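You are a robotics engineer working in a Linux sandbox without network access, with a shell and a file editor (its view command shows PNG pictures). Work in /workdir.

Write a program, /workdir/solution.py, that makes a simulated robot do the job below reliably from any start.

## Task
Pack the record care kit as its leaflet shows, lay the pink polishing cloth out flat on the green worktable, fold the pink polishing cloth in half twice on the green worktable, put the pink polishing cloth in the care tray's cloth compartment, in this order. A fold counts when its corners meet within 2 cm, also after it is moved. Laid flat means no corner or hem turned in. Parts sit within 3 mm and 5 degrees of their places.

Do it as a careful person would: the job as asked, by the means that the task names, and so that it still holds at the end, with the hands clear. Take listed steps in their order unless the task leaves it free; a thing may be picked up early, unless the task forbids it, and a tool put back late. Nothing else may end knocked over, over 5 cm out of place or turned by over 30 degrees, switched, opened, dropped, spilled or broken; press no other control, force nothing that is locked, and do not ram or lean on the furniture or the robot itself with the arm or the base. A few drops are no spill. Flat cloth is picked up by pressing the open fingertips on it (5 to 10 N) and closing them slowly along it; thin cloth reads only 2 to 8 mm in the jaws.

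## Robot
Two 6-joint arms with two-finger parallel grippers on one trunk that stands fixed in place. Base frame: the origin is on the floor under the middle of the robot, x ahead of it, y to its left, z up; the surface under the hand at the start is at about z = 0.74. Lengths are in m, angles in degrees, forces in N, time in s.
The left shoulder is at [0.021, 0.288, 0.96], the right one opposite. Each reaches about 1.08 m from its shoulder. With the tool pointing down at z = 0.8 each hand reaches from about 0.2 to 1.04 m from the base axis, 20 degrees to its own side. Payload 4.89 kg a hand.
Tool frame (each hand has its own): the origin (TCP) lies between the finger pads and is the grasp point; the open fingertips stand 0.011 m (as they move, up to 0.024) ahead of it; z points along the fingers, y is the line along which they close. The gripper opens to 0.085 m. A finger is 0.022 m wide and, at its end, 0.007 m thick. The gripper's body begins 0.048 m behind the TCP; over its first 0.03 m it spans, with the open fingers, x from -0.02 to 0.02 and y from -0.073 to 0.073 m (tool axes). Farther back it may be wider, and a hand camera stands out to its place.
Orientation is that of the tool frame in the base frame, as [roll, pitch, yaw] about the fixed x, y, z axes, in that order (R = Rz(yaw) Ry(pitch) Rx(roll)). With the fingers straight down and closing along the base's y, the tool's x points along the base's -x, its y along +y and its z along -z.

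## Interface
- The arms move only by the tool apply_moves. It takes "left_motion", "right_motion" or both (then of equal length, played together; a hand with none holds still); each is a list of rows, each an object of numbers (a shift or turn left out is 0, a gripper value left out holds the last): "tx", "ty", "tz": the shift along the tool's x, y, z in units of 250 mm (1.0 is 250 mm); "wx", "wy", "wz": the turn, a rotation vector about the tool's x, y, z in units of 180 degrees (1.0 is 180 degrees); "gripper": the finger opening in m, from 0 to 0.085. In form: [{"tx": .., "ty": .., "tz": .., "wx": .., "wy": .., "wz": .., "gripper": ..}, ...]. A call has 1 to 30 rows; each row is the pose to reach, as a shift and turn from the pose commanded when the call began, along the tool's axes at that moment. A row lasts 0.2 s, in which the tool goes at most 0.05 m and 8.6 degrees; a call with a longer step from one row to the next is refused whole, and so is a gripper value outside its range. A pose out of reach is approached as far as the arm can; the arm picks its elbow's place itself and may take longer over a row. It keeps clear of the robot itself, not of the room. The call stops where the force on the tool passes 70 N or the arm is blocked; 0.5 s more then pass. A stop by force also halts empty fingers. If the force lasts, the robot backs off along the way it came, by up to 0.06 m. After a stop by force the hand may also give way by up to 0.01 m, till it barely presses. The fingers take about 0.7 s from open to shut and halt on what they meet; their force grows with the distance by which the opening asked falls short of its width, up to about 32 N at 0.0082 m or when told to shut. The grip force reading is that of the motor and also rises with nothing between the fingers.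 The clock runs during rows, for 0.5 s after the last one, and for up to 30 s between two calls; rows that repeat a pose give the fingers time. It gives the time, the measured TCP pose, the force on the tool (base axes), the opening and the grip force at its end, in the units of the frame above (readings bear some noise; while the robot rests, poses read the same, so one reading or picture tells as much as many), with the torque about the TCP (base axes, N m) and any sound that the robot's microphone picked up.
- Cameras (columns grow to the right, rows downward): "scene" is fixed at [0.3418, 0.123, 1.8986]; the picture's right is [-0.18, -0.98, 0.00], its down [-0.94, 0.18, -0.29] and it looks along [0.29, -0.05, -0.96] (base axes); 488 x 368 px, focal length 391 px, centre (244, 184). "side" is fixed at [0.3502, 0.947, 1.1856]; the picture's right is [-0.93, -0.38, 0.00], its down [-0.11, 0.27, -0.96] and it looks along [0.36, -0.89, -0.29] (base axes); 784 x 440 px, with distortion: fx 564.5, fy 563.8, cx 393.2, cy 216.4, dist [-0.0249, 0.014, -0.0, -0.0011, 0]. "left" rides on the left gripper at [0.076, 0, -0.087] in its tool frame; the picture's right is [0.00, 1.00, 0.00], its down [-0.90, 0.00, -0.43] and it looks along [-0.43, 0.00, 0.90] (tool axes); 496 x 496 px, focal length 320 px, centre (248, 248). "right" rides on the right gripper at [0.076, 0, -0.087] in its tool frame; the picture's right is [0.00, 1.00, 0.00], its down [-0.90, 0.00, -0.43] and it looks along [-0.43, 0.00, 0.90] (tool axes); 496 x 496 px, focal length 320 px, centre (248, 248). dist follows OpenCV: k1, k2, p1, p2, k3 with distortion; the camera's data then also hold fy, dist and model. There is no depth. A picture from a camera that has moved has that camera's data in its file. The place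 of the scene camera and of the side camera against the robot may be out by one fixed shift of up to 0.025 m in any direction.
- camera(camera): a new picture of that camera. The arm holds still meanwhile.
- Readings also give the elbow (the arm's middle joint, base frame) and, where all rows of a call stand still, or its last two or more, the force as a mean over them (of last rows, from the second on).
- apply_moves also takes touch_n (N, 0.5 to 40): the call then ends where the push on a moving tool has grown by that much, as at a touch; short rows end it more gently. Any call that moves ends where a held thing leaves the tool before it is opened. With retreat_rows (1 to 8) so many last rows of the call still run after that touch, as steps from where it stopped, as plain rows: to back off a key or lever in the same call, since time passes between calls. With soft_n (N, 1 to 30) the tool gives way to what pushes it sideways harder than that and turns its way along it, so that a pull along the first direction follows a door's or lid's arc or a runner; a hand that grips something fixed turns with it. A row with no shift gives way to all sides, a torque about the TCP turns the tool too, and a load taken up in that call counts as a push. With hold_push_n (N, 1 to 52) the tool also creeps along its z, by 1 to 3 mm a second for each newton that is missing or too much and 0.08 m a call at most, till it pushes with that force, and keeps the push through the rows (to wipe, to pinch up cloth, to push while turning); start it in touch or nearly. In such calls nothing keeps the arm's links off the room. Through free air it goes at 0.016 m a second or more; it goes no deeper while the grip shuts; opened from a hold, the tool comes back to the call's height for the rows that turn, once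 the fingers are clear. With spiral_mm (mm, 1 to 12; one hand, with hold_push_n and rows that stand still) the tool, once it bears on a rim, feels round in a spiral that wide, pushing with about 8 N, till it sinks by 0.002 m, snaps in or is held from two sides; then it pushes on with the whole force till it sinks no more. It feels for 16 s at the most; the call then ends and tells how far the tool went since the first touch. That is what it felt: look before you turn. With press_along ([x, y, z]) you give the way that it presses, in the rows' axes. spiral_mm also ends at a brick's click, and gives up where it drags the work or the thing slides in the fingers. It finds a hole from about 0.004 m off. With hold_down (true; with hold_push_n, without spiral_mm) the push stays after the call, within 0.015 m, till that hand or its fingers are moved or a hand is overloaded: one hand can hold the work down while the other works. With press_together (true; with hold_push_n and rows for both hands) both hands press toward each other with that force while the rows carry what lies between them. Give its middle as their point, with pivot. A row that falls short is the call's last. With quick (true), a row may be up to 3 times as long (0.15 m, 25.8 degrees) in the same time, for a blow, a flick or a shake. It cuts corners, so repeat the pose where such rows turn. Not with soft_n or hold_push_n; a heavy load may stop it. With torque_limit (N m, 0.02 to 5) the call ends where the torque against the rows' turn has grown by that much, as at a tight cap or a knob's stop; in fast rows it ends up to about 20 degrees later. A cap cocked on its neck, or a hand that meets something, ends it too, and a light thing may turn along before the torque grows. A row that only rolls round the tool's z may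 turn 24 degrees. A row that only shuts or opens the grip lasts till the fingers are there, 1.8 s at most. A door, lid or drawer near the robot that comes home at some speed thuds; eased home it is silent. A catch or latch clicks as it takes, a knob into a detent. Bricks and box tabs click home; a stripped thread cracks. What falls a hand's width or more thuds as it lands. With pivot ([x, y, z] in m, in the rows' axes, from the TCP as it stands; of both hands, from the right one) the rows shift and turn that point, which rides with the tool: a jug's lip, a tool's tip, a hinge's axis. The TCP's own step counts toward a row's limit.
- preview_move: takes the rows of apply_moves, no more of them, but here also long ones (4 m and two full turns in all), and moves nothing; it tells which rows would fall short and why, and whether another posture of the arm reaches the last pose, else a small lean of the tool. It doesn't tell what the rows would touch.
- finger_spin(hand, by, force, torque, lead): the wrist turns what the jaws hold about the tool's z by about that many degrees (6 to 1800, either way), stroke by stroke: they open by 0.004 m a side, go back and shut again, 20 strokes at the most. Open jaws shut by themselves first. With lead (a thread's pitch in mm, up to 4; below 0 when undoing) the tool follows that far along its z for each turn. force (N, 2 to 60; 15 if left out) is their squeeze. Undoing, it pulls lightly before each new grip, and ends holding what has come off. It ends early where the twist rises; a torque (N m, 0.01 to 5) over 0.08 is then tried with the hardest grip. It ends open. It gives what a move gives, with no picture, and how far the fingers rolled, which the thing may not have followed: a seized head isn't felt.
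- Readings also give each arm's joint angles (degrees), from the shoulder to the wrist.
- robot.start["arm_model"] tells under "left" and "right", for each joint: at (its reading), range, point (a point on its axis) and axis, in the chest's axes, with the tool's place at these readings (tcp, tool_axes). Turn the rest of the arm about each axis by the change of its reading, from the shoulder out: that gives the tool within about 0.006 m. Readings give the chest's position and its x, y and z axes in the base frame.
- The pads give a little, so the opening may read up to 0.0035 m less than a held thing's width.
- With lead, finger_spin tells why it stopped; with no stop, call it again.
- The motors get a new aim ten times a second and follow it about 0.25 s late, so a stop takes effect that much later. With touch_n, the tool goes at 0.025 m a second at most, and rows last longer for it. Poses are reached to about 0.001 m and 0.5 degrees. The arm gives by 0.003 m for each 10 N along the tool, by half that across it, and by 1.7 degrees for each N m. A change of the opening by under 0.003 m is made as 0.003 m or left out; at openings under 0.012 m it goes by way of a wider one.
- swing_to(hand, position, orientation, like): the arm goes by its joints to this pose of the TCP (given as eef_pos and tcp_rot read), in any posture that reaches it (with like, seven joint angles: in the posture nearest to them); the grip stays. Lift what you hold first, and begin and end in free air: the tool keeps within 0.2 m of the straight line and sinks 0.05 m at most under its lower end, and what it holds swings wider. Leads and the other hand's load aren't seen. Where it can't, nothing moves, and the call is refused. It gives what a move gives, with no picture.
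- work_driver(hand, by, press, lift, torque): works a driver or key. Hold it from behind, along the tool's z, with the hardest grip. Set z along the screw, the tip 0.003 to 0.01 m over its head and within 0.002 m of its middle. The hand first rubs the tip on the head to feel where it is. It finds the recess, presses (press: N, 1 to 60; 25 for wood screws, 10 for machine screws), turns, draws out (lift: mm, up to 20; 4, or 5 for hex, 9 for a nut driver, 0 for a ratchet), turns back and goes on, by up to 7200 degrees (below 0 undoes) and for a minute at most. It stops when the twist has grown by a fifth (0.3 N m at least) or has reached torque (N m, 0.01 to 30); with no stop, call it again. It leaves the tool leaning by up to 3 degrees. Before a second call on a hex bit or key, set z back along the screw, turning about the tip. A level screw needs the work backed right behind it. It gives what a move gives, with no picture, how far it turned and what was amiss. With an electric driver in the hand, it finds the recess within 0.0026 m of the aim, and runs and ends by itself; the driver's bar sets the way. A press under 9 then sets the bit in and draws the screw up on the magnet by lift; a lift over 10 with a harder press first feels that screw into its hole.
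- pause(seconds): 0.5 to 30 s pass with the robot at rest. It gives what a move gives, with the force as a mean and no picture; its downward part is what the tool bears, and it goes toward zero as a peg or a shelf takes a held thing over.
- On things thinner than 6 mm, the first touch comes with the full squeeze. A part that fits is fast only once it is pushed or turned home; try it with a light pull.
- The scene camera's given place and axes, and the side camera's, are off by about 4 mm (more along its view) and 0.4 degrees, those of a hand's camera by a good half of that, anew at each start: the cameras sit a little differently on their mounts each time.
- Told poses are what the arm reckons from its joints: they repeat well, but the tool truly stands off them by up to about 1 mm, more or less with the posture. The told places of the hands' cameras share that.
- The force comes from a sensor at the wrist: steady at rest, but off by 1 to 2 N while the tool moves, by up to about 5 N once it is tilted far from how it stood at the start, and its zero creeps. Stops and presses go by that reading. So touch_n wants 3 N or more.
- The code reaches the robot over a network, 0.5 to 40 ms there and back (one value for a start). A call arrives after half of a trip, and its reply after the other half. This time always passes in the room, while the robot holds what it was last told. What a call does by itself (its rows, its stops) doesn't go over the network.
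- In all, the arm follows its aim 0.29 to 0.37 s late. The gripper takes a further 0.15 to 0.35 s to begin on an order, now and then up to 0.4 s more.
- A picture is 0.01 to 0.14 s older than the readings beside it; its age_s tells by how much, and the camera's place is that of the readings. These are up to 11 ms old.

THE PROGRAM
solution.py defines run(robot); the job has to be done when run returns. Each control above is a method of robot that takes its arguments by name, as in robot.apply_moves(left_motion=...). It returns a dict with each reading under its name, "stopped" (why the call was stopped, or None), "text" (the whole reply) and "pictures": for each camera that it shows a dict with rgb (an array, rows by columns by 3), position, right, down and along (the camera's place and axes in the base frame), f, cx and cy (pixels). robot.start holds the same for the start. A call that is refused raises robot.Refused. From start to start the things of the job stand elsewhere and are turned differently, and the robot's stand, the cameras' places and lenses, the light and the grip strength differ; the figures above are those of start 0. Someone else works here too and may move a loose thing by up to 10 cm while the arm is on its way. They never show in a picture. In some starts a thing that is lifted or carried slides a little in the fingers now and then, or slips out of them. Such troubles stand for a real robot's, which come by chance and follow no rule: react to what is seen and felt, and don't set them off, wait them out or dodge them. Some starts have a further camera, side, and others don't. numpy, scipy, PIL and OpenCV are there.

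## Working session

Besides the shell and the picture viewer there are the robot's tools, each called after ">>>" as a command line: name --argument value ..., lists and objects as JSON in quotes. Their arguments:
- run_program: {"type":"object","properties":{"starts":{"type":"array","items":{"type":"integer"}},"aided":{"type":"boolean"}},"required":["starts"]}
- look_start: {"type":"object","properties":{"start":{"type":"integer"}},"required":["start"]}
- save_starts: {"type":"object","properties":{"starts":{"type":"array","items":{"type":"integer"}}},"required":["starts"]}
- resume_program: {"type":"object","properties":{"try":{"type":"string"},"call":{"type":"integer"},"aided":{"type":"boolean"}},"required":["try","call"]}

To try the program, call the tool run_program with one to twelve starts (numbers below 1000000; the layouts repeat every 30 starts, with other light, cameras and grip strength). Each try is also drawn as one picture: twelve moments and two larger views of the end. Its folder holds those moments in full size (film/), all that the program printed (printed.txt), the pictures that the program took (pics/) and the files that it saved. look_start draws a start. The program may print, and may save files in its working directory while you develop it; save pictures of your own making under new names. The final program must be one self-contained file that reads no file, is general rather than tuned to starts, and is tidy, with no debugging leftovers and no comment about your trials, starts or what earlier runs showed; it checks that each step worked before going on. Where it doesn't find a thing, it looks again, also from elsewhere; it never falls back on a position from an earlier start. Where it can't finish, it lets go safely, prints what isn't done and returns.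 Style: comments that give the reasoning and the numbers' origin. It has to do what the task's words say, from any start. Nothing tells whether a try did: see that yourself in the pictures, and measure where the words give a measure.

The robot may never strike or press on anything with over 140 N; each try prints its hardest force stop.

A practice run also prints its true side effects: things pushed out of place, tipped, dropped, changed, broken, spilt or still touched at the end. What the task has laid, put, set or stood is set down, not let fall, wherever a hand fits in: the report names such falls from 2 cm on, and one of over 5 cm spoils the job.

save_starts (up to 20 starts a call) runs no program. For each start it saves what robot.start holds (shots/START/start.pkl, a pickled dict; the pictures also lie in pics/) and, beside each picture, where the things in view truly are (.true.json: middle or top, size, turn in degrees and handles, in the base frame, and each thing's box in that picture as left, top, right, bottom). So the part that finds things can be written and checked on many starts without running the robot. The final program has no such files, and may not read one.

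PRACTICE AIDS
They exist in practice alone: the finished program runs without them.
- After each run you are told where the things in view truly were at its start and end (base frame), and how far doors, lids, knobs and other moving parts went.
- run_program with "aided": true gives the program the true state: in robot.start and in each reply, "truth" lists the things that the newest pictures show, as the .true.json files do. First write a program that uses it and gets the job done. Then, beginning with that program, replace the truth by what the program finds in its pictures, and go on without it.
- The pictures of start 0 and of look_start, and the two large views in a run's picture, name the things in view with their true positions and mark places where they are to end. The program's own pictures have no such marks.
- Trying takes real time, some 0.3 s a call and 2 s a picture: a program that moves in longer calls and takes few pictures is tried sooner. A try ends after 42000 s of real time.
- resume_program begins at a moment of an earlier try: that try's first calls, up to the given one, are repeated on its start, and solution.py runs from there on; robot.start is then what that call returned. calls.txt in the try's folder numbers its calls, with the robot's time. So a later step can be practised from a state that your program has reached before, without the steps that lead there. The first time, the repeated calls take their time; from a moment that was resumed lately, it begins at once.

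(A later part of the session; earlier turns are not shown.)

View /tmp/m.png

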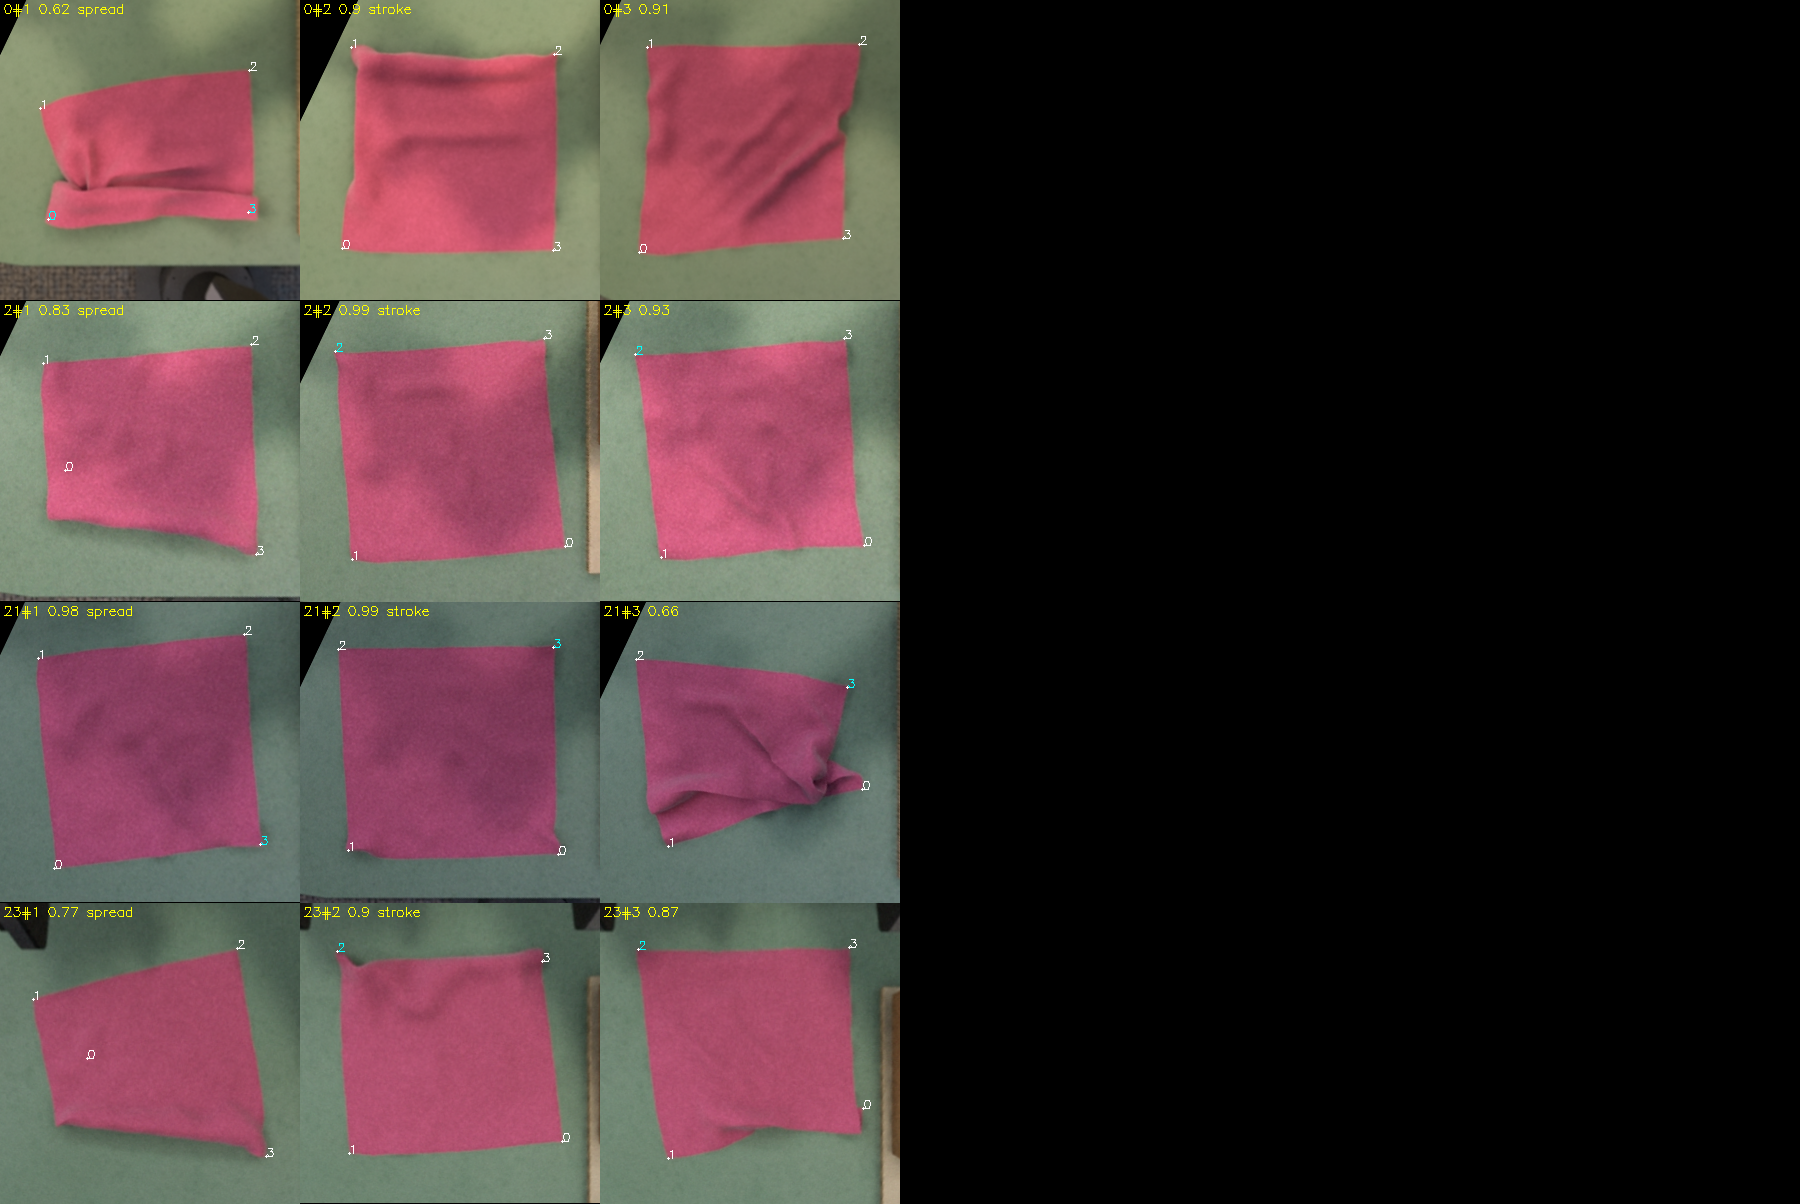

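```bash
cd /workdir; ls; wc -l src/*; cat dev/build.sh
```

```text
__pycache__
dev
pics
runs
shots
solution.py
src
src_v034
src_v035
start0
t1.py
t2.py
    94 src/00_head.py
   147 src/10_arms.py
    55 src/18_colour.py
   157 src/20_view.py
    36 src/25_kit.py
   124 src/30_shape.py
    30 src/32_parts.py
    32 src/40_fit.py
    94 src/42_tray.py
   185 src/44_search.py
   163 src/50_bench.py
   358 src/55_pack.py
   112 src/60_outline.py
   210 src/62_hands.py
   164 src/64_flatten.py
   148 src/66_fold.py
  2109 total
#!/bin/bash
cd /workdir; cat $(ls src/*.py | grep -v 90_run) dev/shim.py dev/trace.py "$@" > solution.py
```

```bash
cd /workdir; cat src/00_head.py src/10_arms.py src/62_hands.py
```

```text
"""Pack the record care kit, lay the polishing cloth flat, fold it twice and stow it.

Lengths are in metres and angles in degrees; poses are 4 x 4 matrices in the base frame.
"""
import collections
import copy
import functools
import itertools

import cv2
import numpy as np
from scipy import ndimage, optimize
from scipy.spatial.transform import Rotation

HANDS = ("left", "right")
OTHER = {"left": "right", "right": "left"}
UP = np.array([0.0, 0.0, 1.0])


class GiveUp(Exception):
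    """A step cannot be finished; the message says what is left undone."""


# ------------------------------------------------------------------------------------------------
# Geometry
# ------------------------------------------------------------------------------------------------

def unit(vector):
    vector = np.asarray(vector, float)
    return vector / np.maximum(np.linalg.norm(vector, axis=-1, keepdims=True), 1e-12)


def dist(a, b):
    return np.linalg.norm(np.asarray(a) - np.asarray(b), axis=-1)


def wrap(angle, period=360.0):
    return (angle + period / 2) % period - period / 2


def bearing(vector):
    return np.degrees(np.arctan2(vector[1], vector[0]))


def toward(angle):
    """The level unit vector with that bearing, as (x, y)."""
    return np.array([np.cos(np.radians(angle)), np.sin(np.radians(angle))])


def spin(axis, angle):
    return Rotation.from_rotvec(unit(axis) * np.radians(angle)).as_matrix()


def angle_between(a, b):
    return np.degrees(np.arccos(np.clip(unit(a) @ unit(b), -1.0, 1.0)))


def swing(a, b):
    """The smallest rotation that takes direction a to direction b."""
    axis = np.cross(a, b)
    return spin(axis if np.linalg.norm(axis) > 1e-9 else [1, 0, 0], angle_between(a, b))


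def pose(position, rotation=np.eye(3)):
    result = np.eye(4)
    result[:3, :3], result[:3, 3] = rotation, position
    return result


def shifted(frame, shift):
    return pose(frame[:3, 3] + shift, frame[:3, :3])


def at_height(frame, z):
    return pose([*frame[:2, 3], z], frame[:3, :3])


def apply(frame, points):
    return np.asarray(points) @ frame[:3, :3].T + frame[:3, 3]


def inverse(frame):
    return pose(-frame[:3, :3].T @ frame[:3, 3], frame[:3, :3].T)


def nudged(frame, change):
    """The frame shifted by change[:3] and turned about its own origin by the vector change[3:]."""
    return pose(frame[:3, 3] + change[:3], Rotation.from_rotvec(change[3:]).as_matrix() @ frame[:3, :3])


def turn_between(a, b):
    return np.degrees(Rotation.from_matrix(a[:3, :3].T @ b[:3, :3]).magnitude())


# ------------------------------------------------------------------------------------------------
# Arms
# ------------------------------------------------------------------------------------------------

DOWN = np.diag([-1.0, 1.0, -1.0])   # fingers down, closing along y, camera on the robot's side
WIDE_OPEN = 0.085
# Lengths read off arm_model. The wrist lies beside the plane of upper arm and forearm.
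SHOULDER_Z, ARM_LENGTH, WRIST_OFFSET, WRIST_LINK, WRIST_TO_TCP = 0.96, 0.425 + 0.392, 0.133, 0.100, 0.242
WRIST_RANGE = 168.0                 # the last joint has +-175 degrees


def tool(position, yaw=0.0, lean=(0.0, 0.0)):
    """Fingers down, turned by yaw; lean is a level vector (degrees long) that the body tips toward."""
    return pose(position, spin([-lean[1], lean[0], 0], np.hypot(*lean)) @ spin(UP, yaw) @ DOWN)


def fingertip(opening):
    """How far the fingertips stand ahead of the TCP: 11 mm open, 24 mm shut, on a 57 mm link's arc."""
    link = 0.05715
    return 0.024 - link * (0.9957 - np.sqrt(1 - ((opening / 2 - 0.0053) / link) ** 2))


class Arms:
    """Moves the hands through base-frame poses. Rows count from the last commanded pose, so that is kept."""

    def __init__(self, robot):
        self.robot = robot
        self.reply = robot.start
        self.axis = {hand: np.array(robot.start["arm_model"][hand]["point"][0][:2]) for hand in HANDS}
        self.aim = {hand: self.pose(hand) for hand in HANDS}

    def pose(self, hand):
        rotation = Rotation.from_euler("xyz", self.reply[hand + "_tcp_rot"], degrees=True)
        return pose(self.reply[hand + "_eef_pos"], rotation.as_matrix())

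    def gap(self, hand):
        return self.reply[hand + "_finger_gap"]

    def force(self, hand):
        return np.array(self.reply[hand + "_ft_force"])

    def slack_yaw(self, hand, position):
        """The yaw at which the wrist's last joint is in the middle of its range there."""
        reach = np.asarray(position)[:2] - self.axis[hand]
        beside = np.degrees(np.arcsin(min(WRIST_OFFSET / np.linalg.norm(reach), 0.9)))
        return bearing(reach) + (beside if hand == "left" else -beside)

    def stretch(self, hand, frame):
        """The share of their joint length that upper arm and forearm have to span for this tool pose."""
        wrist = apply(frame, [0, 0, -WRIST_TO_TCP])
        radius = np.sqrt(max(dist(wrist[:2], self.axis[hand]) ** 2 - WRIST_OFFSET ** 2, 0))
        # The link before the wrist lies in the arm's plane, square to the tool.
        link = WRIST_LINK * unit([-frame[2, 2], frame[:2, 2] @ toward(self.slack_yaw(hand, wrist))])
        return dist([radius, wrist[2] - SHOULDER_Z], link) / ARM_LENGTH

    def split(self, hand, frame):
        """A tool pose's lean (a rotation vector) and its yaw, unwrapped into the wrist's range."""
        lean = swing(UP, -frame[:3, 2])
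        middle = self.slack_yaw(hand, frame[:3, 3])
        yaw = bearing(-(lean.T @ frame[:3, 0]))
        return Rotation.from_matrix(lean).as_rotvec(), middle + wrap(yaw - middle)

    def wrist_allows(self, hand, frame):
        return abs(self.split(hand, frame)[1] - self.slack_yaw(hand, frame[:3, 3])) < WRIST_RANGE

    def rows_needed(self, hand, start, goal, step, turn):
        (lean_a, yaw_a), (lean_b, yaw_b) = self.split(hand, start), self.split(hand, goal)
        sweep = np.degrees(dist(lean_a, lean_b)), abs(yaw_b - yaw_a)
        angle = np.hypot(*sweep) + 0.4 * min(sweep)
        return max(1, int(np.ceil(max(dist(start[:3, 3], goal[:3, 3]) / step, angle / turn))))

    def line(self, hand, start, goal, count):
        """Poses on the straight way to the goal; the yaw goes round the way that the wrist can."""
        (lean_a, yaw_a), (lean_b, yaw_b) = self.split(hand, start), self.split(hand, goal)
        return [pose(start[:3, 3] + s * (goal[:3, 3] - start[:3, 3]),
                     Rotation.from_rotvec(lean_a + s * (lean_b - lean_a)).as_matrix()
                     @ spin(UP, yaw_a + s * (yaw_b - yaw_a)) @ DOWN)
                for s in np.arange(1, count + 1) / count]

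    def route(self, goals, step=0.048, turn=8.2):
        """For each hand, poses through its list of goals; both hands reach each goal together."""
        goals = {hand: way if isinstance(way, list) else [way] for hand, way in goals.items()}
        tracks = {hand: [self.aim[hand]] for hand in goals}
        for leg in zip(*goals.values()):
            count = max(self.rows_needed(hand, tracks[hand][-1], goal, step, turn)
                        for hand, goal in zip(goals, leg))
            for hand, goal in zip(goals, leg):
                tracks[hand] += self.line(hand, tracks[hand][-1], goal, count)
        return {hand: track[1:] for hand, track in tracks.items()}

    def rows(self, hand, track, openings=None):
        rows = []
        for index, frame in enumerate(track):
            change = inverse(self.aim[hand]) @ frame
            values = [*change[:3, 3] / 0.25, *Rotation.from_matrix(change[:3, :3]).as_rotvec() / np.pi]
            rows.append(dict(zip(("tx", "ty", "tz", "wx", "wy", "wz"), map(float, values))))
            if openings is not None and openings[index] is not None:
                rows[-1]["gripper"] = float(np.clip(openings[index], 0.0, WIDE_OPEN))
        return rows

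    def play(self, tracks, grip=None, **options):
        """Run the tracks, a pose a row, and tell whether they were run to their end.

        grip gives a hand's opening: one value for all rows, or a list with one for each.
        """
        count = len(next(iter(tracks.values())))
        openings = {hand: value if isinstance(value, list) else [value] * count
                    for hand, value in (grip or {}).items()}
        for first in range(0, count, 30):
            chunk = slice(first, first + 30)
            motions = {hand + "_motion": self.rows(hand, track[chunk], openings.get(hand, [None] * count)[chunk])
                       for hand, track in tracks.items()}
            self.reply = self.robot.apply_moves(**motions, **options)
            goals = {hand: track[chunk][-1] for hand, track in tracks.items()}
            # A row that falls short ends the call without notice, so the poses are compared.
            arrived = not self.reply["stopped"] and all(
                dist(self.pose(hand)[:3, 3], goal[:3, 3]) < 0.006 and turn_between(self.pose(hand), goal) < 3
                for hand, goal in goals.items())
            # The commanded pose is never told. Readings scatter round it by 0.5 mm, so after a plain
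            # move it is put halfway between goal and reading, and errors die away instead of adding up.
            for hand, goal in goals.items():
                plain = arrived and "hold_push_n" not in options
                self.aim[hand] = self.line(hand, goal, self.pose(hand), 2)[0] if plain else self.pose(hand)
            if not arrived:
                return False
        return True

    def move(self, grip=None, step=0.048, turn=8.2, settle=0, options=None, **goals):
        """Straight moves through the given poses (left=..., right=...), then `settle` rows at rest."""
        tracks = {hand: track + track[-1:] * settle for hand, track in self.route(goals, step, turn).items()}
        return self.play(tracks, grip, **(options or {}))

    def travel(self, grip=None, **goals):
        """A brisk move through free air, with a row at rest so that a picture can follow."""
        return self.move(grip, step=0.075, turn=20.0, settle=1, options={"quick": True}, **goals)

    def set_grip(self, **openings):
        return self.play({hand: [self.aim[hand]] for hand in openings}, openings)

    def can_reach(self, **goals):
        """Whether the hands would get through these poses, by the robot's own preview."""
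        tracks = self.route(goals, step=0.25, turn=60.0)
        reply = self.robot.preview_move(**{hand + "_motion": self.rows(hand, track)
                                           for hand, track in tracks.items()})
        return not any("fall short" in key for key in reply)


# ------------------------------------------------------------------------------------------------
# Handling cloth
# ------------------------------------------------------------------------------------------------

CLOTH_SIDE = 0.255
AHEAD, LEFT = np.eye(2)
SIDES = {"left": LEFT, "right": -LEFT}
ASIDE = {"left": tool([0.42, 0.62, 1.02]), "right": tool([0.45, -0.30, 1.02])}
FULL_STRETCH = 0.98                 # beyond this the elbow is so straight that moves fall short

# A way to take the cloth: the tool's pose with its fingertips on the ground, and the opening it starts from.
Pinch = collections.namedtuple("Pinch", "frame opening")


def level(vector, z=0.0):
    return np.array([*vector[:2], z])


def tip_of(frame):
    return apply(frame, [0, 0, fingertip(0.0)])


def with_tip(point, yaw=0.0, lean=(0.0, 0.0)):
    """Like tool(), but with the shut fingertips at the point."""
    frame = tool(np.zeros(3), yaw, lean)
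    return shifted(frame, point - tip_of(frame))


def pinch_at(point, yaw, opening, lean, ground):
    rotation = tool(np.zeros(3), yaw, lean)[:3, :3]
    rise = abs(rotation[2, :2]) @ [0.011, opening / 2 + 0.007]
    return Pinch(pose(level(point, ground + rise) - rotation[:, 2] * fingertip(opening), rotation), opening)


class ClothHands:
    """Looks at the cloth, takes it, lays it and lets it go."""

    def __init__(self, bench):
        self.bench, self.arms = bench, bench.arms
        self.plan = Plan((0.15, -0.30), (1.15, 0.80), 0.005)
        self.bare = None            # the cells of the plan where nothing but the cloth lies on the table
        self.far_x = None           # where the shelf begins
        self.spot = None            # the middle of the place where the cloth is laid out
        self.place = None           # where it was last seen or laid

    def rise(self):
        low = {hand: at_height(frame, SAFE_Z) for hand, frame in self.arms.aim.items() if frame[2, 3] < SAFE_Z - 0.005}
        if low:
            self.arms.move(**low)

    def aside(self, hand):
        """Out of the other hand's way and view."""
        if dist(self.arms.aim[hand][:3, 3], ASIDE[hand][:3, 3]) > 0.01:
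            self.arms.travel(**{hand: ASIDE[hand]})

    def view_of(self, point, height, stances=(("right", 0), ("right", -115), ("left", 0), ("left", 90))):
        """A view from above by the first hand and yaw that reach; the right camera is the calibrated one."""
        for hand, yaw in stances:
            frame = overlook(point, height, yaw)
            if self.arms.stretch(hand, frame) < FULL_STRETCH:
                break
        self.rise()
        self.aside(OTHER[hand])
        self.arms.travel(grip={hand: WIDE_OPEN}, **{hand: frame})
        return self.bench.look(hand)

    def survey(self):
        """Map the bare table left of the tray, and choose a spot with room that both hands reach."""
        bare = np.zeros(self.plan.shape, bool)
        for point in ((0.55, 0.10), (0.70, 0.25), (0.66, 0.46)):
            view = self.view_of(point, 0.46, [("left", 90)])
            image, seen = self.plan.straighten(view, np.maximum(view.odds("table"), pink_in(view)), TABLE_Z)
            bare |= seen & (image > 0.5)
            cloth = Outline.find(view)
            self.place = cloth.middle if cloth else self.place
        self.bare = ndimage.binary_opening(ndimage.binary_fill_holes(ndimage.binary_closing(bare, iterations=2)),
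                                           iterations=3)
        if not self.bare.any():
            raise GiveUp("no bare table was found for the cloth")
        # The shelf overhangs the table's far edge by 50 mm.
        self.far_x = self.plan.points[self.bare][:, 0].max() - 0.06
        free = self.bare & (self.plan.points[..., 0] < self.far_x - 0.03)
        for part, frame in self.bench.places().items():
            # A hand's camera sticks out by 0.1 m, low enough to meet a bottle.
            free &= dist(self.plan.points, part.middle(frame)[:2]) > part.radius + 0.07 * (part.height > 0.05)
        room = ndimage.distance_transform_cdt(np.pad(free, 1))[1:-1, 1:-1] * self.plan.cell
        # 50 mm all round the flat cloth is enough. Of such places the one toward the right arm is taken.
        merit = 10 * np.minimum(room, CLOTH_SIDE / 2 + 0.05) - dist(self.plan.points, [0.58, 0.0])
        self.spot = self.plan.place(np.unravel_index(merit.argmax(), merit.shape))

    def see(self, heights=(0.40, 0.44, 0.48), z=TABLE_Z + 0.002):
        """The cloth's whole outline. If it isn't where it was, the table is searched."""
        aims = [self.spot + shift for shift in ([0, 0], [0.15, 0.2], [-0.1, 0.2], [0, -0.3], [0, -0.6])]
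        for aim in aims if self.place is None else [self.place] + aims:
            for height in heights:
                aim = np.array([np.clip(aim[0], 0.42, min(self.far_x - 0.12, 0.86)), aim[1]])
                cloth = Outline.find(self.view_of(aim, height), z)
                if cloth is None:
                    break
                aim = self.place = cloth.middle
                if cloth.real.all():
                    break
            if cloth is not None:
                return cloth
        raise GiveUp("the cloth was not found")

    def ground_at(self, point):
        """The height of what lies under the cloth there."""
        if outside(TRAY_SIZE, apply(inverse(self.bench.tray), level(point))) < 0:
            return POCKET_FLOOR
        return TABLE_Z if self.plan.read(self.bare, point) > 0.5 else BOARD_Z

    def is_clear(self, hand, frame, opening):
        """Whether the arm reaches this pose, and the hand there is clear of the shelf, the tray and the parts."""
        points = apply(frame, hand_points(opening)) + 0.005 * UP
        return (self.arms.stretch(hand, frame) < FULL_STRETCH and dist(frame[:2, 3], self.arms.axis[hand]) > 0.29
                and points[:, 0].max() < self.far_x and self.bench.clearance(points) > 0.003)

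    def pinches(self, hand, yaw, ways, roll=(0.0, 0.0), ground=TABLE_Z):
        """A pinch for each (point, opening), leaning along the pads if reach or room ask for it; or None."""
        for lean in (0, 8, -8, 16, -16, 24, -24):
            pinches = [pinch_at(point, yaw, opening, roll + lean * toward(yaw), ground) for point, opening in ways]
            if all(self.is_clear(hand, *pinch) for pinch in pinches):
                return pinches
        return None

    def reaching(self, hand, point, yaw, lean=(0.0, 0.0)):
        """The pose with the fingertips at the point, leaning toward the arm's shoulder as far as its reach needs."""
        for angle in range(0, 42, 2):
            frame = with_tip(point, yaw, lean + angle * unit(self.arms.axis[hand] - point[:2]))
            if self.arms.stretch(hand, frame) < FULL_STRETCH - 0.01:
                break
        return frame

    def yaws_for(self, hand, point, yaw, goal, turn):
        """Those of the jaws' two like yaws from which the wrist can go on to the goal, turning that much."""
        slack, slack_later = self.arms.slack_yaw(hand, point), self.arms.slack_yaw(hand, goal)
        options = slack + wrap(yaw + np.array([0, 180]) - slack)
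        return [option for option in options
                if max(abs(option - slack), abs(option + turn - slack_later)) < WRIST_RANGE - 10]

    def tip(self, hand):
        return tip_of(self.arms.aim[hand])

    def yaw(self, hand):
        return self.arms.split(hand, self.arms.aim[hand])[1]

    def holds(self, *hands):
        """Empty jaws shut to 0.4 mm or less; cloth keeps them 0.7 mm apart or more."""
        return all(0.0006 < self.arms.gap(hand) < 0.012 for hand in hands)

    def pinch(self, pinches, force):
        """Set the open fingertips down, press, and close them in steps."""
        def above(height):
            return {hand: shifted(pinch.frame, height * UP) for hand, pinch in pinches.items()}

        if not (self.arms.move(grip={hand: pinch.opening for hand, pinch in pinches.items()}, settle=2, **above(0.03))
                and self.arms.play({hand: [above(height)[hand] for height in (0.015, 0.005, 0.002, 0.002)]
                                    for hand in pinches})):
            return
        # Cloth that slides from under a finger ends the call, so it is taken up again where it stopped.
        for _ in range(3):
            steps = {hand: [None] * 3 + [gap * (gap > 0.012) for gap in np.linspace(self.arms.gap(hand), 0, 6)[1:]]
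                     for hand in pinches}
            self.arms.play({hand: [self.arms.aim[hand]] * 8 for hand in pinches}, steps, hold_push_n=force)
            if not self.arms.reply["stopped"]:
                break
        # Friction on the table may stall the fingers; they finish as the hand comes off it.
        self.arms.move(settle=1, **{hand: shifted(self.arms.aim[hand], 0.010 * UP) for hand in pinches})

    def take(self, force=7.0, **choices):
        """Each hand tries its list of pinches till it has cloth; tell whether all then have."""
        if not all(choices.values()):
            return False
        first = {hand: pinches[0] for hand, pinches in choices.items()}
        self.rise()
        if len(first) == 1:
            self.aside(OTHER[next(iter(first))])
        else:
            # A hand that is over the cloth makes way first, so that the two come in from their own sides.
            self.arms.travel(**{hand: shifted(first[hand].frame, level(0.08 * SIDES[hand], 0.16)) for hand in HANDS})
        if not self.arms.travel(grip={hand: pinch.opening for hand, pinch in first.items()},
                                **{hand: shifted(pinch.frame, 0.13 * UP) for hand, pinch in first.items()}):
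            return False
        for pinches in zip(*choices.values()):
            self.pinch({hand: pinch for hand, pinch in zip(choices, pinches) if not self.holds(hand)}, force)
            if self.holds(*choices):
                return True
        return False

    def drape(self, hands, way, length, drag, lean=0.0, ground=TABLE_Z, low=0.006):
        """Lower what hangs from the hands while they move that way, so that it lies out behind them."""
        tracks = {}
        for hand in hands:
            start, yaw = self.tip(hand)[:2], self.yaw(hand)
            marks = [(share, (length + 0.6 * drag) * share) for share in np.linspace(0.1, 1, 10)] + [(1, length + drag)]
            tracks[hand] = [self.reaching(hand, level(start + way * run, ground + low + (length - low) * (1 - share) ** 1.15),
                                          yaw, lean * share * way) for share, run in marks]
        return self.arms.move(step=0.03, **tracks) and self.holds(*hands)

    def let_go(self, *hands):
        """Open close over the ground, and draw the fingers out along their length."""
        for _ in range(4):
            heights = {hand: self.tip(hand)[2] - self.ground_at(self.tip(hand)[:2]) for hand in hands if self.holds(hand)}
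            high = {hand: shifted(self.arms.aim[hand], (0.015 - height) * UP) for hand, height in heights.items() if height > 0.028}
            if high:
                self.arms.move(step=0.025, **high)
        self.arms.set_grip(**{hand: max(self.arms.gap(hand), 0.022) for hand in hands})
        self.arms.move(step=0.025, **{hand: backed_off(self.arms.aim[hand], 0.05) for hand in hands})
```

```bash
cd /workdir; cat src/60_outline.py src/64_flatten.py
```

```text
# ------------------------------------------------------------------------------------------------
# Seeing the cloth
# ------------------------------------------------------------------------------------------------

# A pointed place of the outline: where its flanks meet, its bisector (pointing off the cloth), its angle,
# the chance that it is one of the cloth's four own corners, and how far round the outline it lies.
Corner = collections.namedtuple("Corner", "tip out angle chance run")


def left_of(vector):
    return np.stack([-vector[..., 1], vector[..., 0]], -1)


def pink_in(view):
    red, green, blue = np.moveaxis(view.smooth + 10, -1, 0)
    return (red > 1.3 * green) & (blue > 0.95 * green) & (red > 1.15 * blue) & (view.clear > 0)


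class Outline:
    """The outline of the pink cloth in a view, as points 1 mm apart, anticlockwise on a level plane.

    The cloth is plain, and neither hems nor layers show on it, so all is read from this outline.
    """

    def __init__(self, view, pixels, z):
        self.view, self.z = view, z
        points = view.on_plane(pixels, z)[:, :2]
        self.area = cv2.contourArea(points.astype(np.float32), oriented=True)
        order = slice(None, None, 1 if self.area > 0 else -1)
        points, self.area = points[order], abs(self.area)
        real = view.sample(cv2.erode(view.clear, np.ones((7, 7)), borderValue=0), pixels[order]) > 0.99
        points = ndimage.gaussian_filter1d(points, 1.0, axis=0, mode="wrap")
        run = np.concatenate([[0], np.cumsum(dist(points[1:], points[:-1]))])
        marks = np.arange(0, run[-1], 0.001)
        self.points = np.column_stack([np.interp(marks, run, values) for values in points.T])
        self.real = np.interp(marks, run, real) > 0.99      # false along the fingers and the picture's border
        self.middle = (self.points.min(0) + self.points.max(0)) / 2

    @classmethod
    def find(cls, view, z=TABLE_Z + 0.002):
        """The largest pink patch in the view, or None. The kit's red and purple parts are far smaller."""
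        pink = ndimage.binary_opening(ndimage.binary_fill_holes(pink_in(view)), iterations=1)
        borders, _ = cv2.findContours(pink.astype(np.uint8), cv2.RETR_EXTERNAL, cv2.CHAIN_APPROX_NONE)
        outlines = [cls(view, border[:, 0].astype(float), z) for border in borders if len(border) > 100]
        return max((outline for outline in outlines if outline.area > 0.003), key=lambda o: o.area, default=None)

    def flank(self, index, way):
        """The 30 mm that leave that point: their middle, their direction, and two signs of a fold there.

        A hem lies flat. A fold is round, so its rim has another sheen than the rest and shades the table.
        """
        points = self.points.take(index + way * np.arange(5, 30), 0, mode="wrap")
        middle = points.mean(0)
        direction = np.linalg.svd(points - middle, full_matrices=False)[2][0]
        direction *= np.sign(direction @ (points[-1] - points[0]))

        def colour(first, last):
            strip = points[3:, None] + way * left_of(direction) * np.arange(first, last + 1)[:, None] / 1000
            pixels = self.view.project(np.insert(strip, 2, self.z, axis=2))
            return np.log(self.view.sample(self.view.smooth, pixels) + 10).mean(1)

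        sheen = abs(np.median((colour(3, 5) - colour(10, 16)) @ [1, -1, 0]))
        return middle, direction, sheen, np.median((colour(-22, -14) - colour(-6, -3)).mean(1))

    def corners(self):
        """The pointed places of the outline."""
        back, ahead = (unit(np.roll(self.points, shift, 0) - self.points) for shift in (18, -18))
        bend = np.degrees(np.arctan2((left_of(-back) * ahead).sum(1), (-back * ahead).sum(1)))
        seen = ndimage.minimum_filter1d(self.real, 41, mode="wrap")
        found = []
        for index in np.flatnonzero((bend == ndimage.maximum_filter1d(bend, 31, mode="wrap")) & (bend > 35) & seen):
            (p, q), (a, b), sheens, shades = zip(self.flank(index, -1), self.flank(index, 1))
            angle, out = angle_between(a, b), -unit(a + b)
            near = self.points.take(index + np.arange(-10, 11), 0, mode="wrap")
            tip = near[(near @ out).argmax()]
            if 30 < angle < 150:
                crossing = p + a * ((q - p) @ left_of(b)) / (a @ left_of(b))
                tip = crossing if dist(crossing, tip) < 0.005 else tip
            # Where a fold ends in a hem the angle is 90 degrees or more, so the sharper, the likelier a corner.
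            # The weights are a logistic fit to some 700 labelled points.
            odds = np.exp(1.65 - 0.037 * max(angle, 60) - 0.79 * np.log(max(sheens) + 0.01) - 4.7 * max(max(shades), 0))
            found.append(Corner(tip, out, angle, odds / (1 + odds), index / 1000))
        return found

    def between(self, a, b):
        """The shorter way along the outline from one corner to another."""
        return abs(wrap(a.run - b.run, len(self.points) / 1000))

    def quad(self):
        """The four outermost points, anticlockwise, for a cloth that lies as a rectangle."""
        box = cv2.boxPoints(cv2.minAreaRect((1000 * self.points).astype(np.float32)))
        outward = toward(bearing(box[1] - box[0]) + 45 + 90 * np.arange(4)).T
        tips = self.points[(self.points @ outward.T).argmax(0)]
        return tips + 0.0015 * outward       # blur rounds off that much

    def axis(self, near):
        """The direction of that pair of its sides which runs nearest to the given one."""
        sides = np.roll(self.quad(), -1, 0) - self.quad()
        ways = unit([sides[0] - sides[2], sides[1] - sides[3], sides[2] - sides[0], sides[3] - sides[1]])
        return ways[(ways @ near).argmax()]

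    def edge(self, out):
        """The middle of the side that faces that way: its outermost point within a finger's width."""
        quad = self.quad()
        middle = quad[np.argsort(quad @ out)[2:]].mean(0)
        offsets = self.points - middle
        return middle + out * (offsets[abs(offsets @ left_of(out)) < 0.011] @ out).max()

    def span(self, way):
        return np.ptp(self.points @ way)


# ------------------------------------------------------------------------------------------------
# Laying the cloth flat
# ------------------------------------------------------------------------------------------------

# A corner pinch's distance behind the tip, and its opening. Astride the corner, the fingers stand on the
# table and buckle up all that lies between them. On top of it, they gather the upper layer alone.
ASTRIDE, ON_TOP = (0.016, 0.066), (0.028, 0.042)
HANG_Z = TABLE_Z + 0.34             # from here the cloth hangs free, whichever points are held
FLATTEN_ROUNDS = 24


def lies_flat(cloth):
    """Whether the outline is the full square. A corner turned in by 10 mm shortens two sides by 3 %."""
    quad = cloth.quad()
    sides = dist(quad, np.roll(quad, -1, 0))
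    return sides.min() > 0.968 * CLOTH_SIDE and cloth.area > 0.96 * CLOTH_SIDE ** 2


class Flattener(ClothHands):
    """Opens the cloth by hanging it from two corners and dragging it down onto the table."""

    def __init__(self, bench):
        super().__init__(bench)
        self.tried = []             # places where the hands have just been; other corners go before these
        self.stuck = False          # whether the last spreading opened the cloth no further

    @property
    def landing(self):
        """Where a corner is drawn to: the spot's corner nearest to the right arm."""
        return self.spot - [0.10, 0.11]

    def worth(self, corner):
        return corner.chance * 0.4 ** sum(dist(corner.tip, point) < 0.04 for point in self.tried)

    def facing(self, corner):
        return unit(self.landing - corner.tip) @ corner.out

    def pairs(self, cloth, corners):
        """Pairs of corners with their worth as the two ends of a hem, best first."""
        rated = []
        for a, b in itertools.combinations(corners, 2):
            apart = dist(a.tip, b.tip) / CLOTH_SIDE
            # A hem in sight is no longer than the cloth's side; hung by a diagonal, the cloth stays doubled.
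            fit = 0.04 if apart > 1.06 else apart ** 1.5 * (1.0 if cloth.between(a, b) < 1.07 * CLOTH_SIDE else 0.15)
            if apart > 0.35:
                rated.append((self.worth(a) * self.worth(b) * fit, a, b))
        return sorted(rated, key=lambda entry: -entry[0])

    def pinches_for(self, hand, corner, yaw):
        ways = (ON_TOP, ASTRIDE) if self.stuck and corner.angle > 75 else (ASTRIDE, ON_TOP)
        fingers = [corner.tip - 0.016 * corner.out + side * left_of(corner.out) for side in (-0.035, 0.035)]
        return self.pinches(hand, yaw, [(corner.tip - depth * corner.out, opening) for depth, opening in ways],
                            ground=max(map(self.ground_at, fingers)))

    def hanging(self, way, apart, yaws, z):
        """Both hands' poses over the end of the spot from which the cloth is laid that way."""
        middle = self.spot - way * (CLOTH_SIDE / 2 + 0.03)
        return {hand: self.reaching(hand, level(middle + SIDES[hand] * apart / 2, z), yaws[hand]) for hand in HANDS}

    def plan_spread(self, cloth, **corners):
        """The pinches, final yaws and way of laying for two corners, or None if the arms can't take them."""
        across = corners["left"].tip - corners["right"].tip
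        apart, heading = np.linalg.norm(across), bearing(across)
        # The wrists meet unless the hands are side by side, or far apart with the left one ahead.
        if apart < np.interp(heading, (-5, 20, 45, 120), (0.235, 0.20, 0.14, 0.14), 1, 1):
            return None
        # The cloth stays on the side of the hem where it lies now, so that its corners aren't turned over.
        way = AHEAD * np.sign((cloth.points.mean(0) - corners["right"].tip) @ left_of(across))
        pinches, yaws = {}, {}
        for hand, side in SIDES.items():
            corner = corners[hand]
            turn = 90 - heading + wrap(bearing(way + side) - bearing(corner.out) - 90 + heading)
            for yaw in self.yaws_for(hand, corner.tip, bearing(-corner.out), self.spot + CLOTH_SIDE / 2 * side, turn):
                camera_between = toward(yaw) @ unit(across) * side[1] > 0.3
                if not pinches.get(hand) and (apart > 0.21 or not camera_between):
                    pinches[hand], yaws[hand] = self.pinches_for(hand, corner, yaw), yaw + turn
            if not pinches.get(hand) or self.ground_at(corner.tip) > TABLE_Z:
                return None
        return pinches, yaws, way

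    def spread(self, pinches, yaws, way):
        """Lift two corners, draw them apart till the cloth is taut, and lay it down behind them."""
        def apart():
            return dist(*map(self.tip, HANDS))

        taut_z = TABLE_Z + CLOTH_SIDE + 0.03
        if not self.take(**pinches):
            self.tried += [self.tip(hand)[:2] for hand in HANDS if not self.holds(hand)]
        elif (self.arms.move(**{hand: shifted(self.arms.aim[hand], 0.12 * UP) for hand in HANDS})
              and self.arms.move(**self.hanging(way, apart() - 0.01, yaws, HANG_Z))):
            self.arms.move(step=0.005, options={"touch_n": 3}, **self.hanging(way, 1.45 * CLOTH_SIDE, yaws, HANG_Z))
            if (self.holds(*HANDS) and self.arms.move(**self.hanging(way, apart() - 0.005, yaws, taut_z))
                    and self.drape(HANDS, way, CLOTH_SIDE - 0.01, 0.035)):
                self.place, self.tried = self.spot, [self.tip(hand)[:2] for hand in HANDS]
        # If one hand has lost its corner on the way, the other lays the cloth out alone.
        holding = [hand for hand in HANDS if self.holds(hand)]
        if len(holding) == 1 and self.tip(holding[0])[2] > TABLE_Z + 0.05:
            self.let_go(OTHER[holding[0]])
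            self.arms.move(**{OTHER[holding[0]]: at_height(self.arms.aim[OTHER[holding[0]]], SAFE_Z + 0.1)})
            self.aside(OTHER[holding[0]])
            self.draw(holding[0], self.yaw(holding[0]), hang=True)
        else:
            self.let_go(*HANDS)

    def draw(self, hand, yaw, hang):
        """Bring the held corner to the landing with the rest trailing behind, low or after hanging it free."""
        start = self.spot + [0.12, 0.11 if hand == "left" else -0.02] if hang else self.tip(hand)[:2]
        way = unit(self.landing - start)
        path = [shifted(self.arms.aim[hand], 0.06 * UP), self.reaching(hand, level(start, HANG_Z), yaw)] if hang else []
        path += [self.reaching(hand, level(self.landing - back * way, TABLE_Z + z), yaw)
                 for back, z in ((0.03, 0.02), (0.0, 0.006))]
        if self.arms.move(step=0.035, **{hand: path}):
            self.place, self.tried = self.landing - 0.13 * way, [self.landing] if hang else []
        else:
            self.tried.append(start)
        self.let_go(hand)

    def pull(self, corner):
        """Draw one corner to where the right hand has room for it; tell whether a hand could get at it.

        Dragged outward over the table, the cloth unrolls. A corner that faces elsewhere would be dragged
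        over the heap, so then the cloth is hung up and laid down afresh.
        """
        away = self.landing - corner.tip
        hang = np.linalg.norm(away) < 0.08 or self.facing(corner) < -0.45 or self.ground_at(corner.tip) > TABLE_Z
        turn = wrap(bearing(-AHEAD - LEFT if hang else away) - bearing(corner.out))
        for hand in HANDS:
            for yaw in self.yaws_for(hand, corner.tip, bearing(-corner.out), self.landing, turn):
                pinches = self.pinches_for(hand, corner, yaw)
                if not pinches:
                    continue
                if self.take(**{hand: pinches}):
                    self.draw(hand, yaw + turn, hang)
                else:
                    self.tried.append(corner.tip)
                    self.let_go(hand)
                return True
        return False

    def lay_flat(self):
        """Work at the cloth till it lies flat, and return its outline."""
        area, pulled = 0.0, False
        for _ in range(FLATTEN_ROUNDS):
            cloth = self.see()
            if lies_flat(cloth) and dist(cloth.middle, self.spot) < 0.05:
                return cloth
            self.stuck, area = not self.stuck and cloth.area < 1.1 * area, cloth.area
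            corners = sorted(cloth.corners(), key=self.worth, reverse=True)
            pairs = self.pairs(cloth, corners)
            # After a pull any fair pair will do; before, the best one is worth fetching.
            plans = (self.plan_spread(cloth, left=left, right=right) for worth, a, b in pairs
                     if worth >= (0.15 if pulled else 0.6) * pairs[0][0] for left, right in ((a, b), (b, a)))
            plan = next(filter(None, plans), None)
            if plan:
                self.spread(*plan)
            else:
                nearer = [max(pairs[0][1:], key=self.facing)] if pairs and not pulled else []
                blunt = [Corner(cloth.edge(out), out, 180, 0.0, 0.0) for out in (-AHEAD, LEFT, -LEFT, AHEAD)]
                if not any(map(self.pull, nearer + corners + blunt)):
                    break
            pulled = not plan
        raise GiveUp("the cloth could not be laid flat")
```

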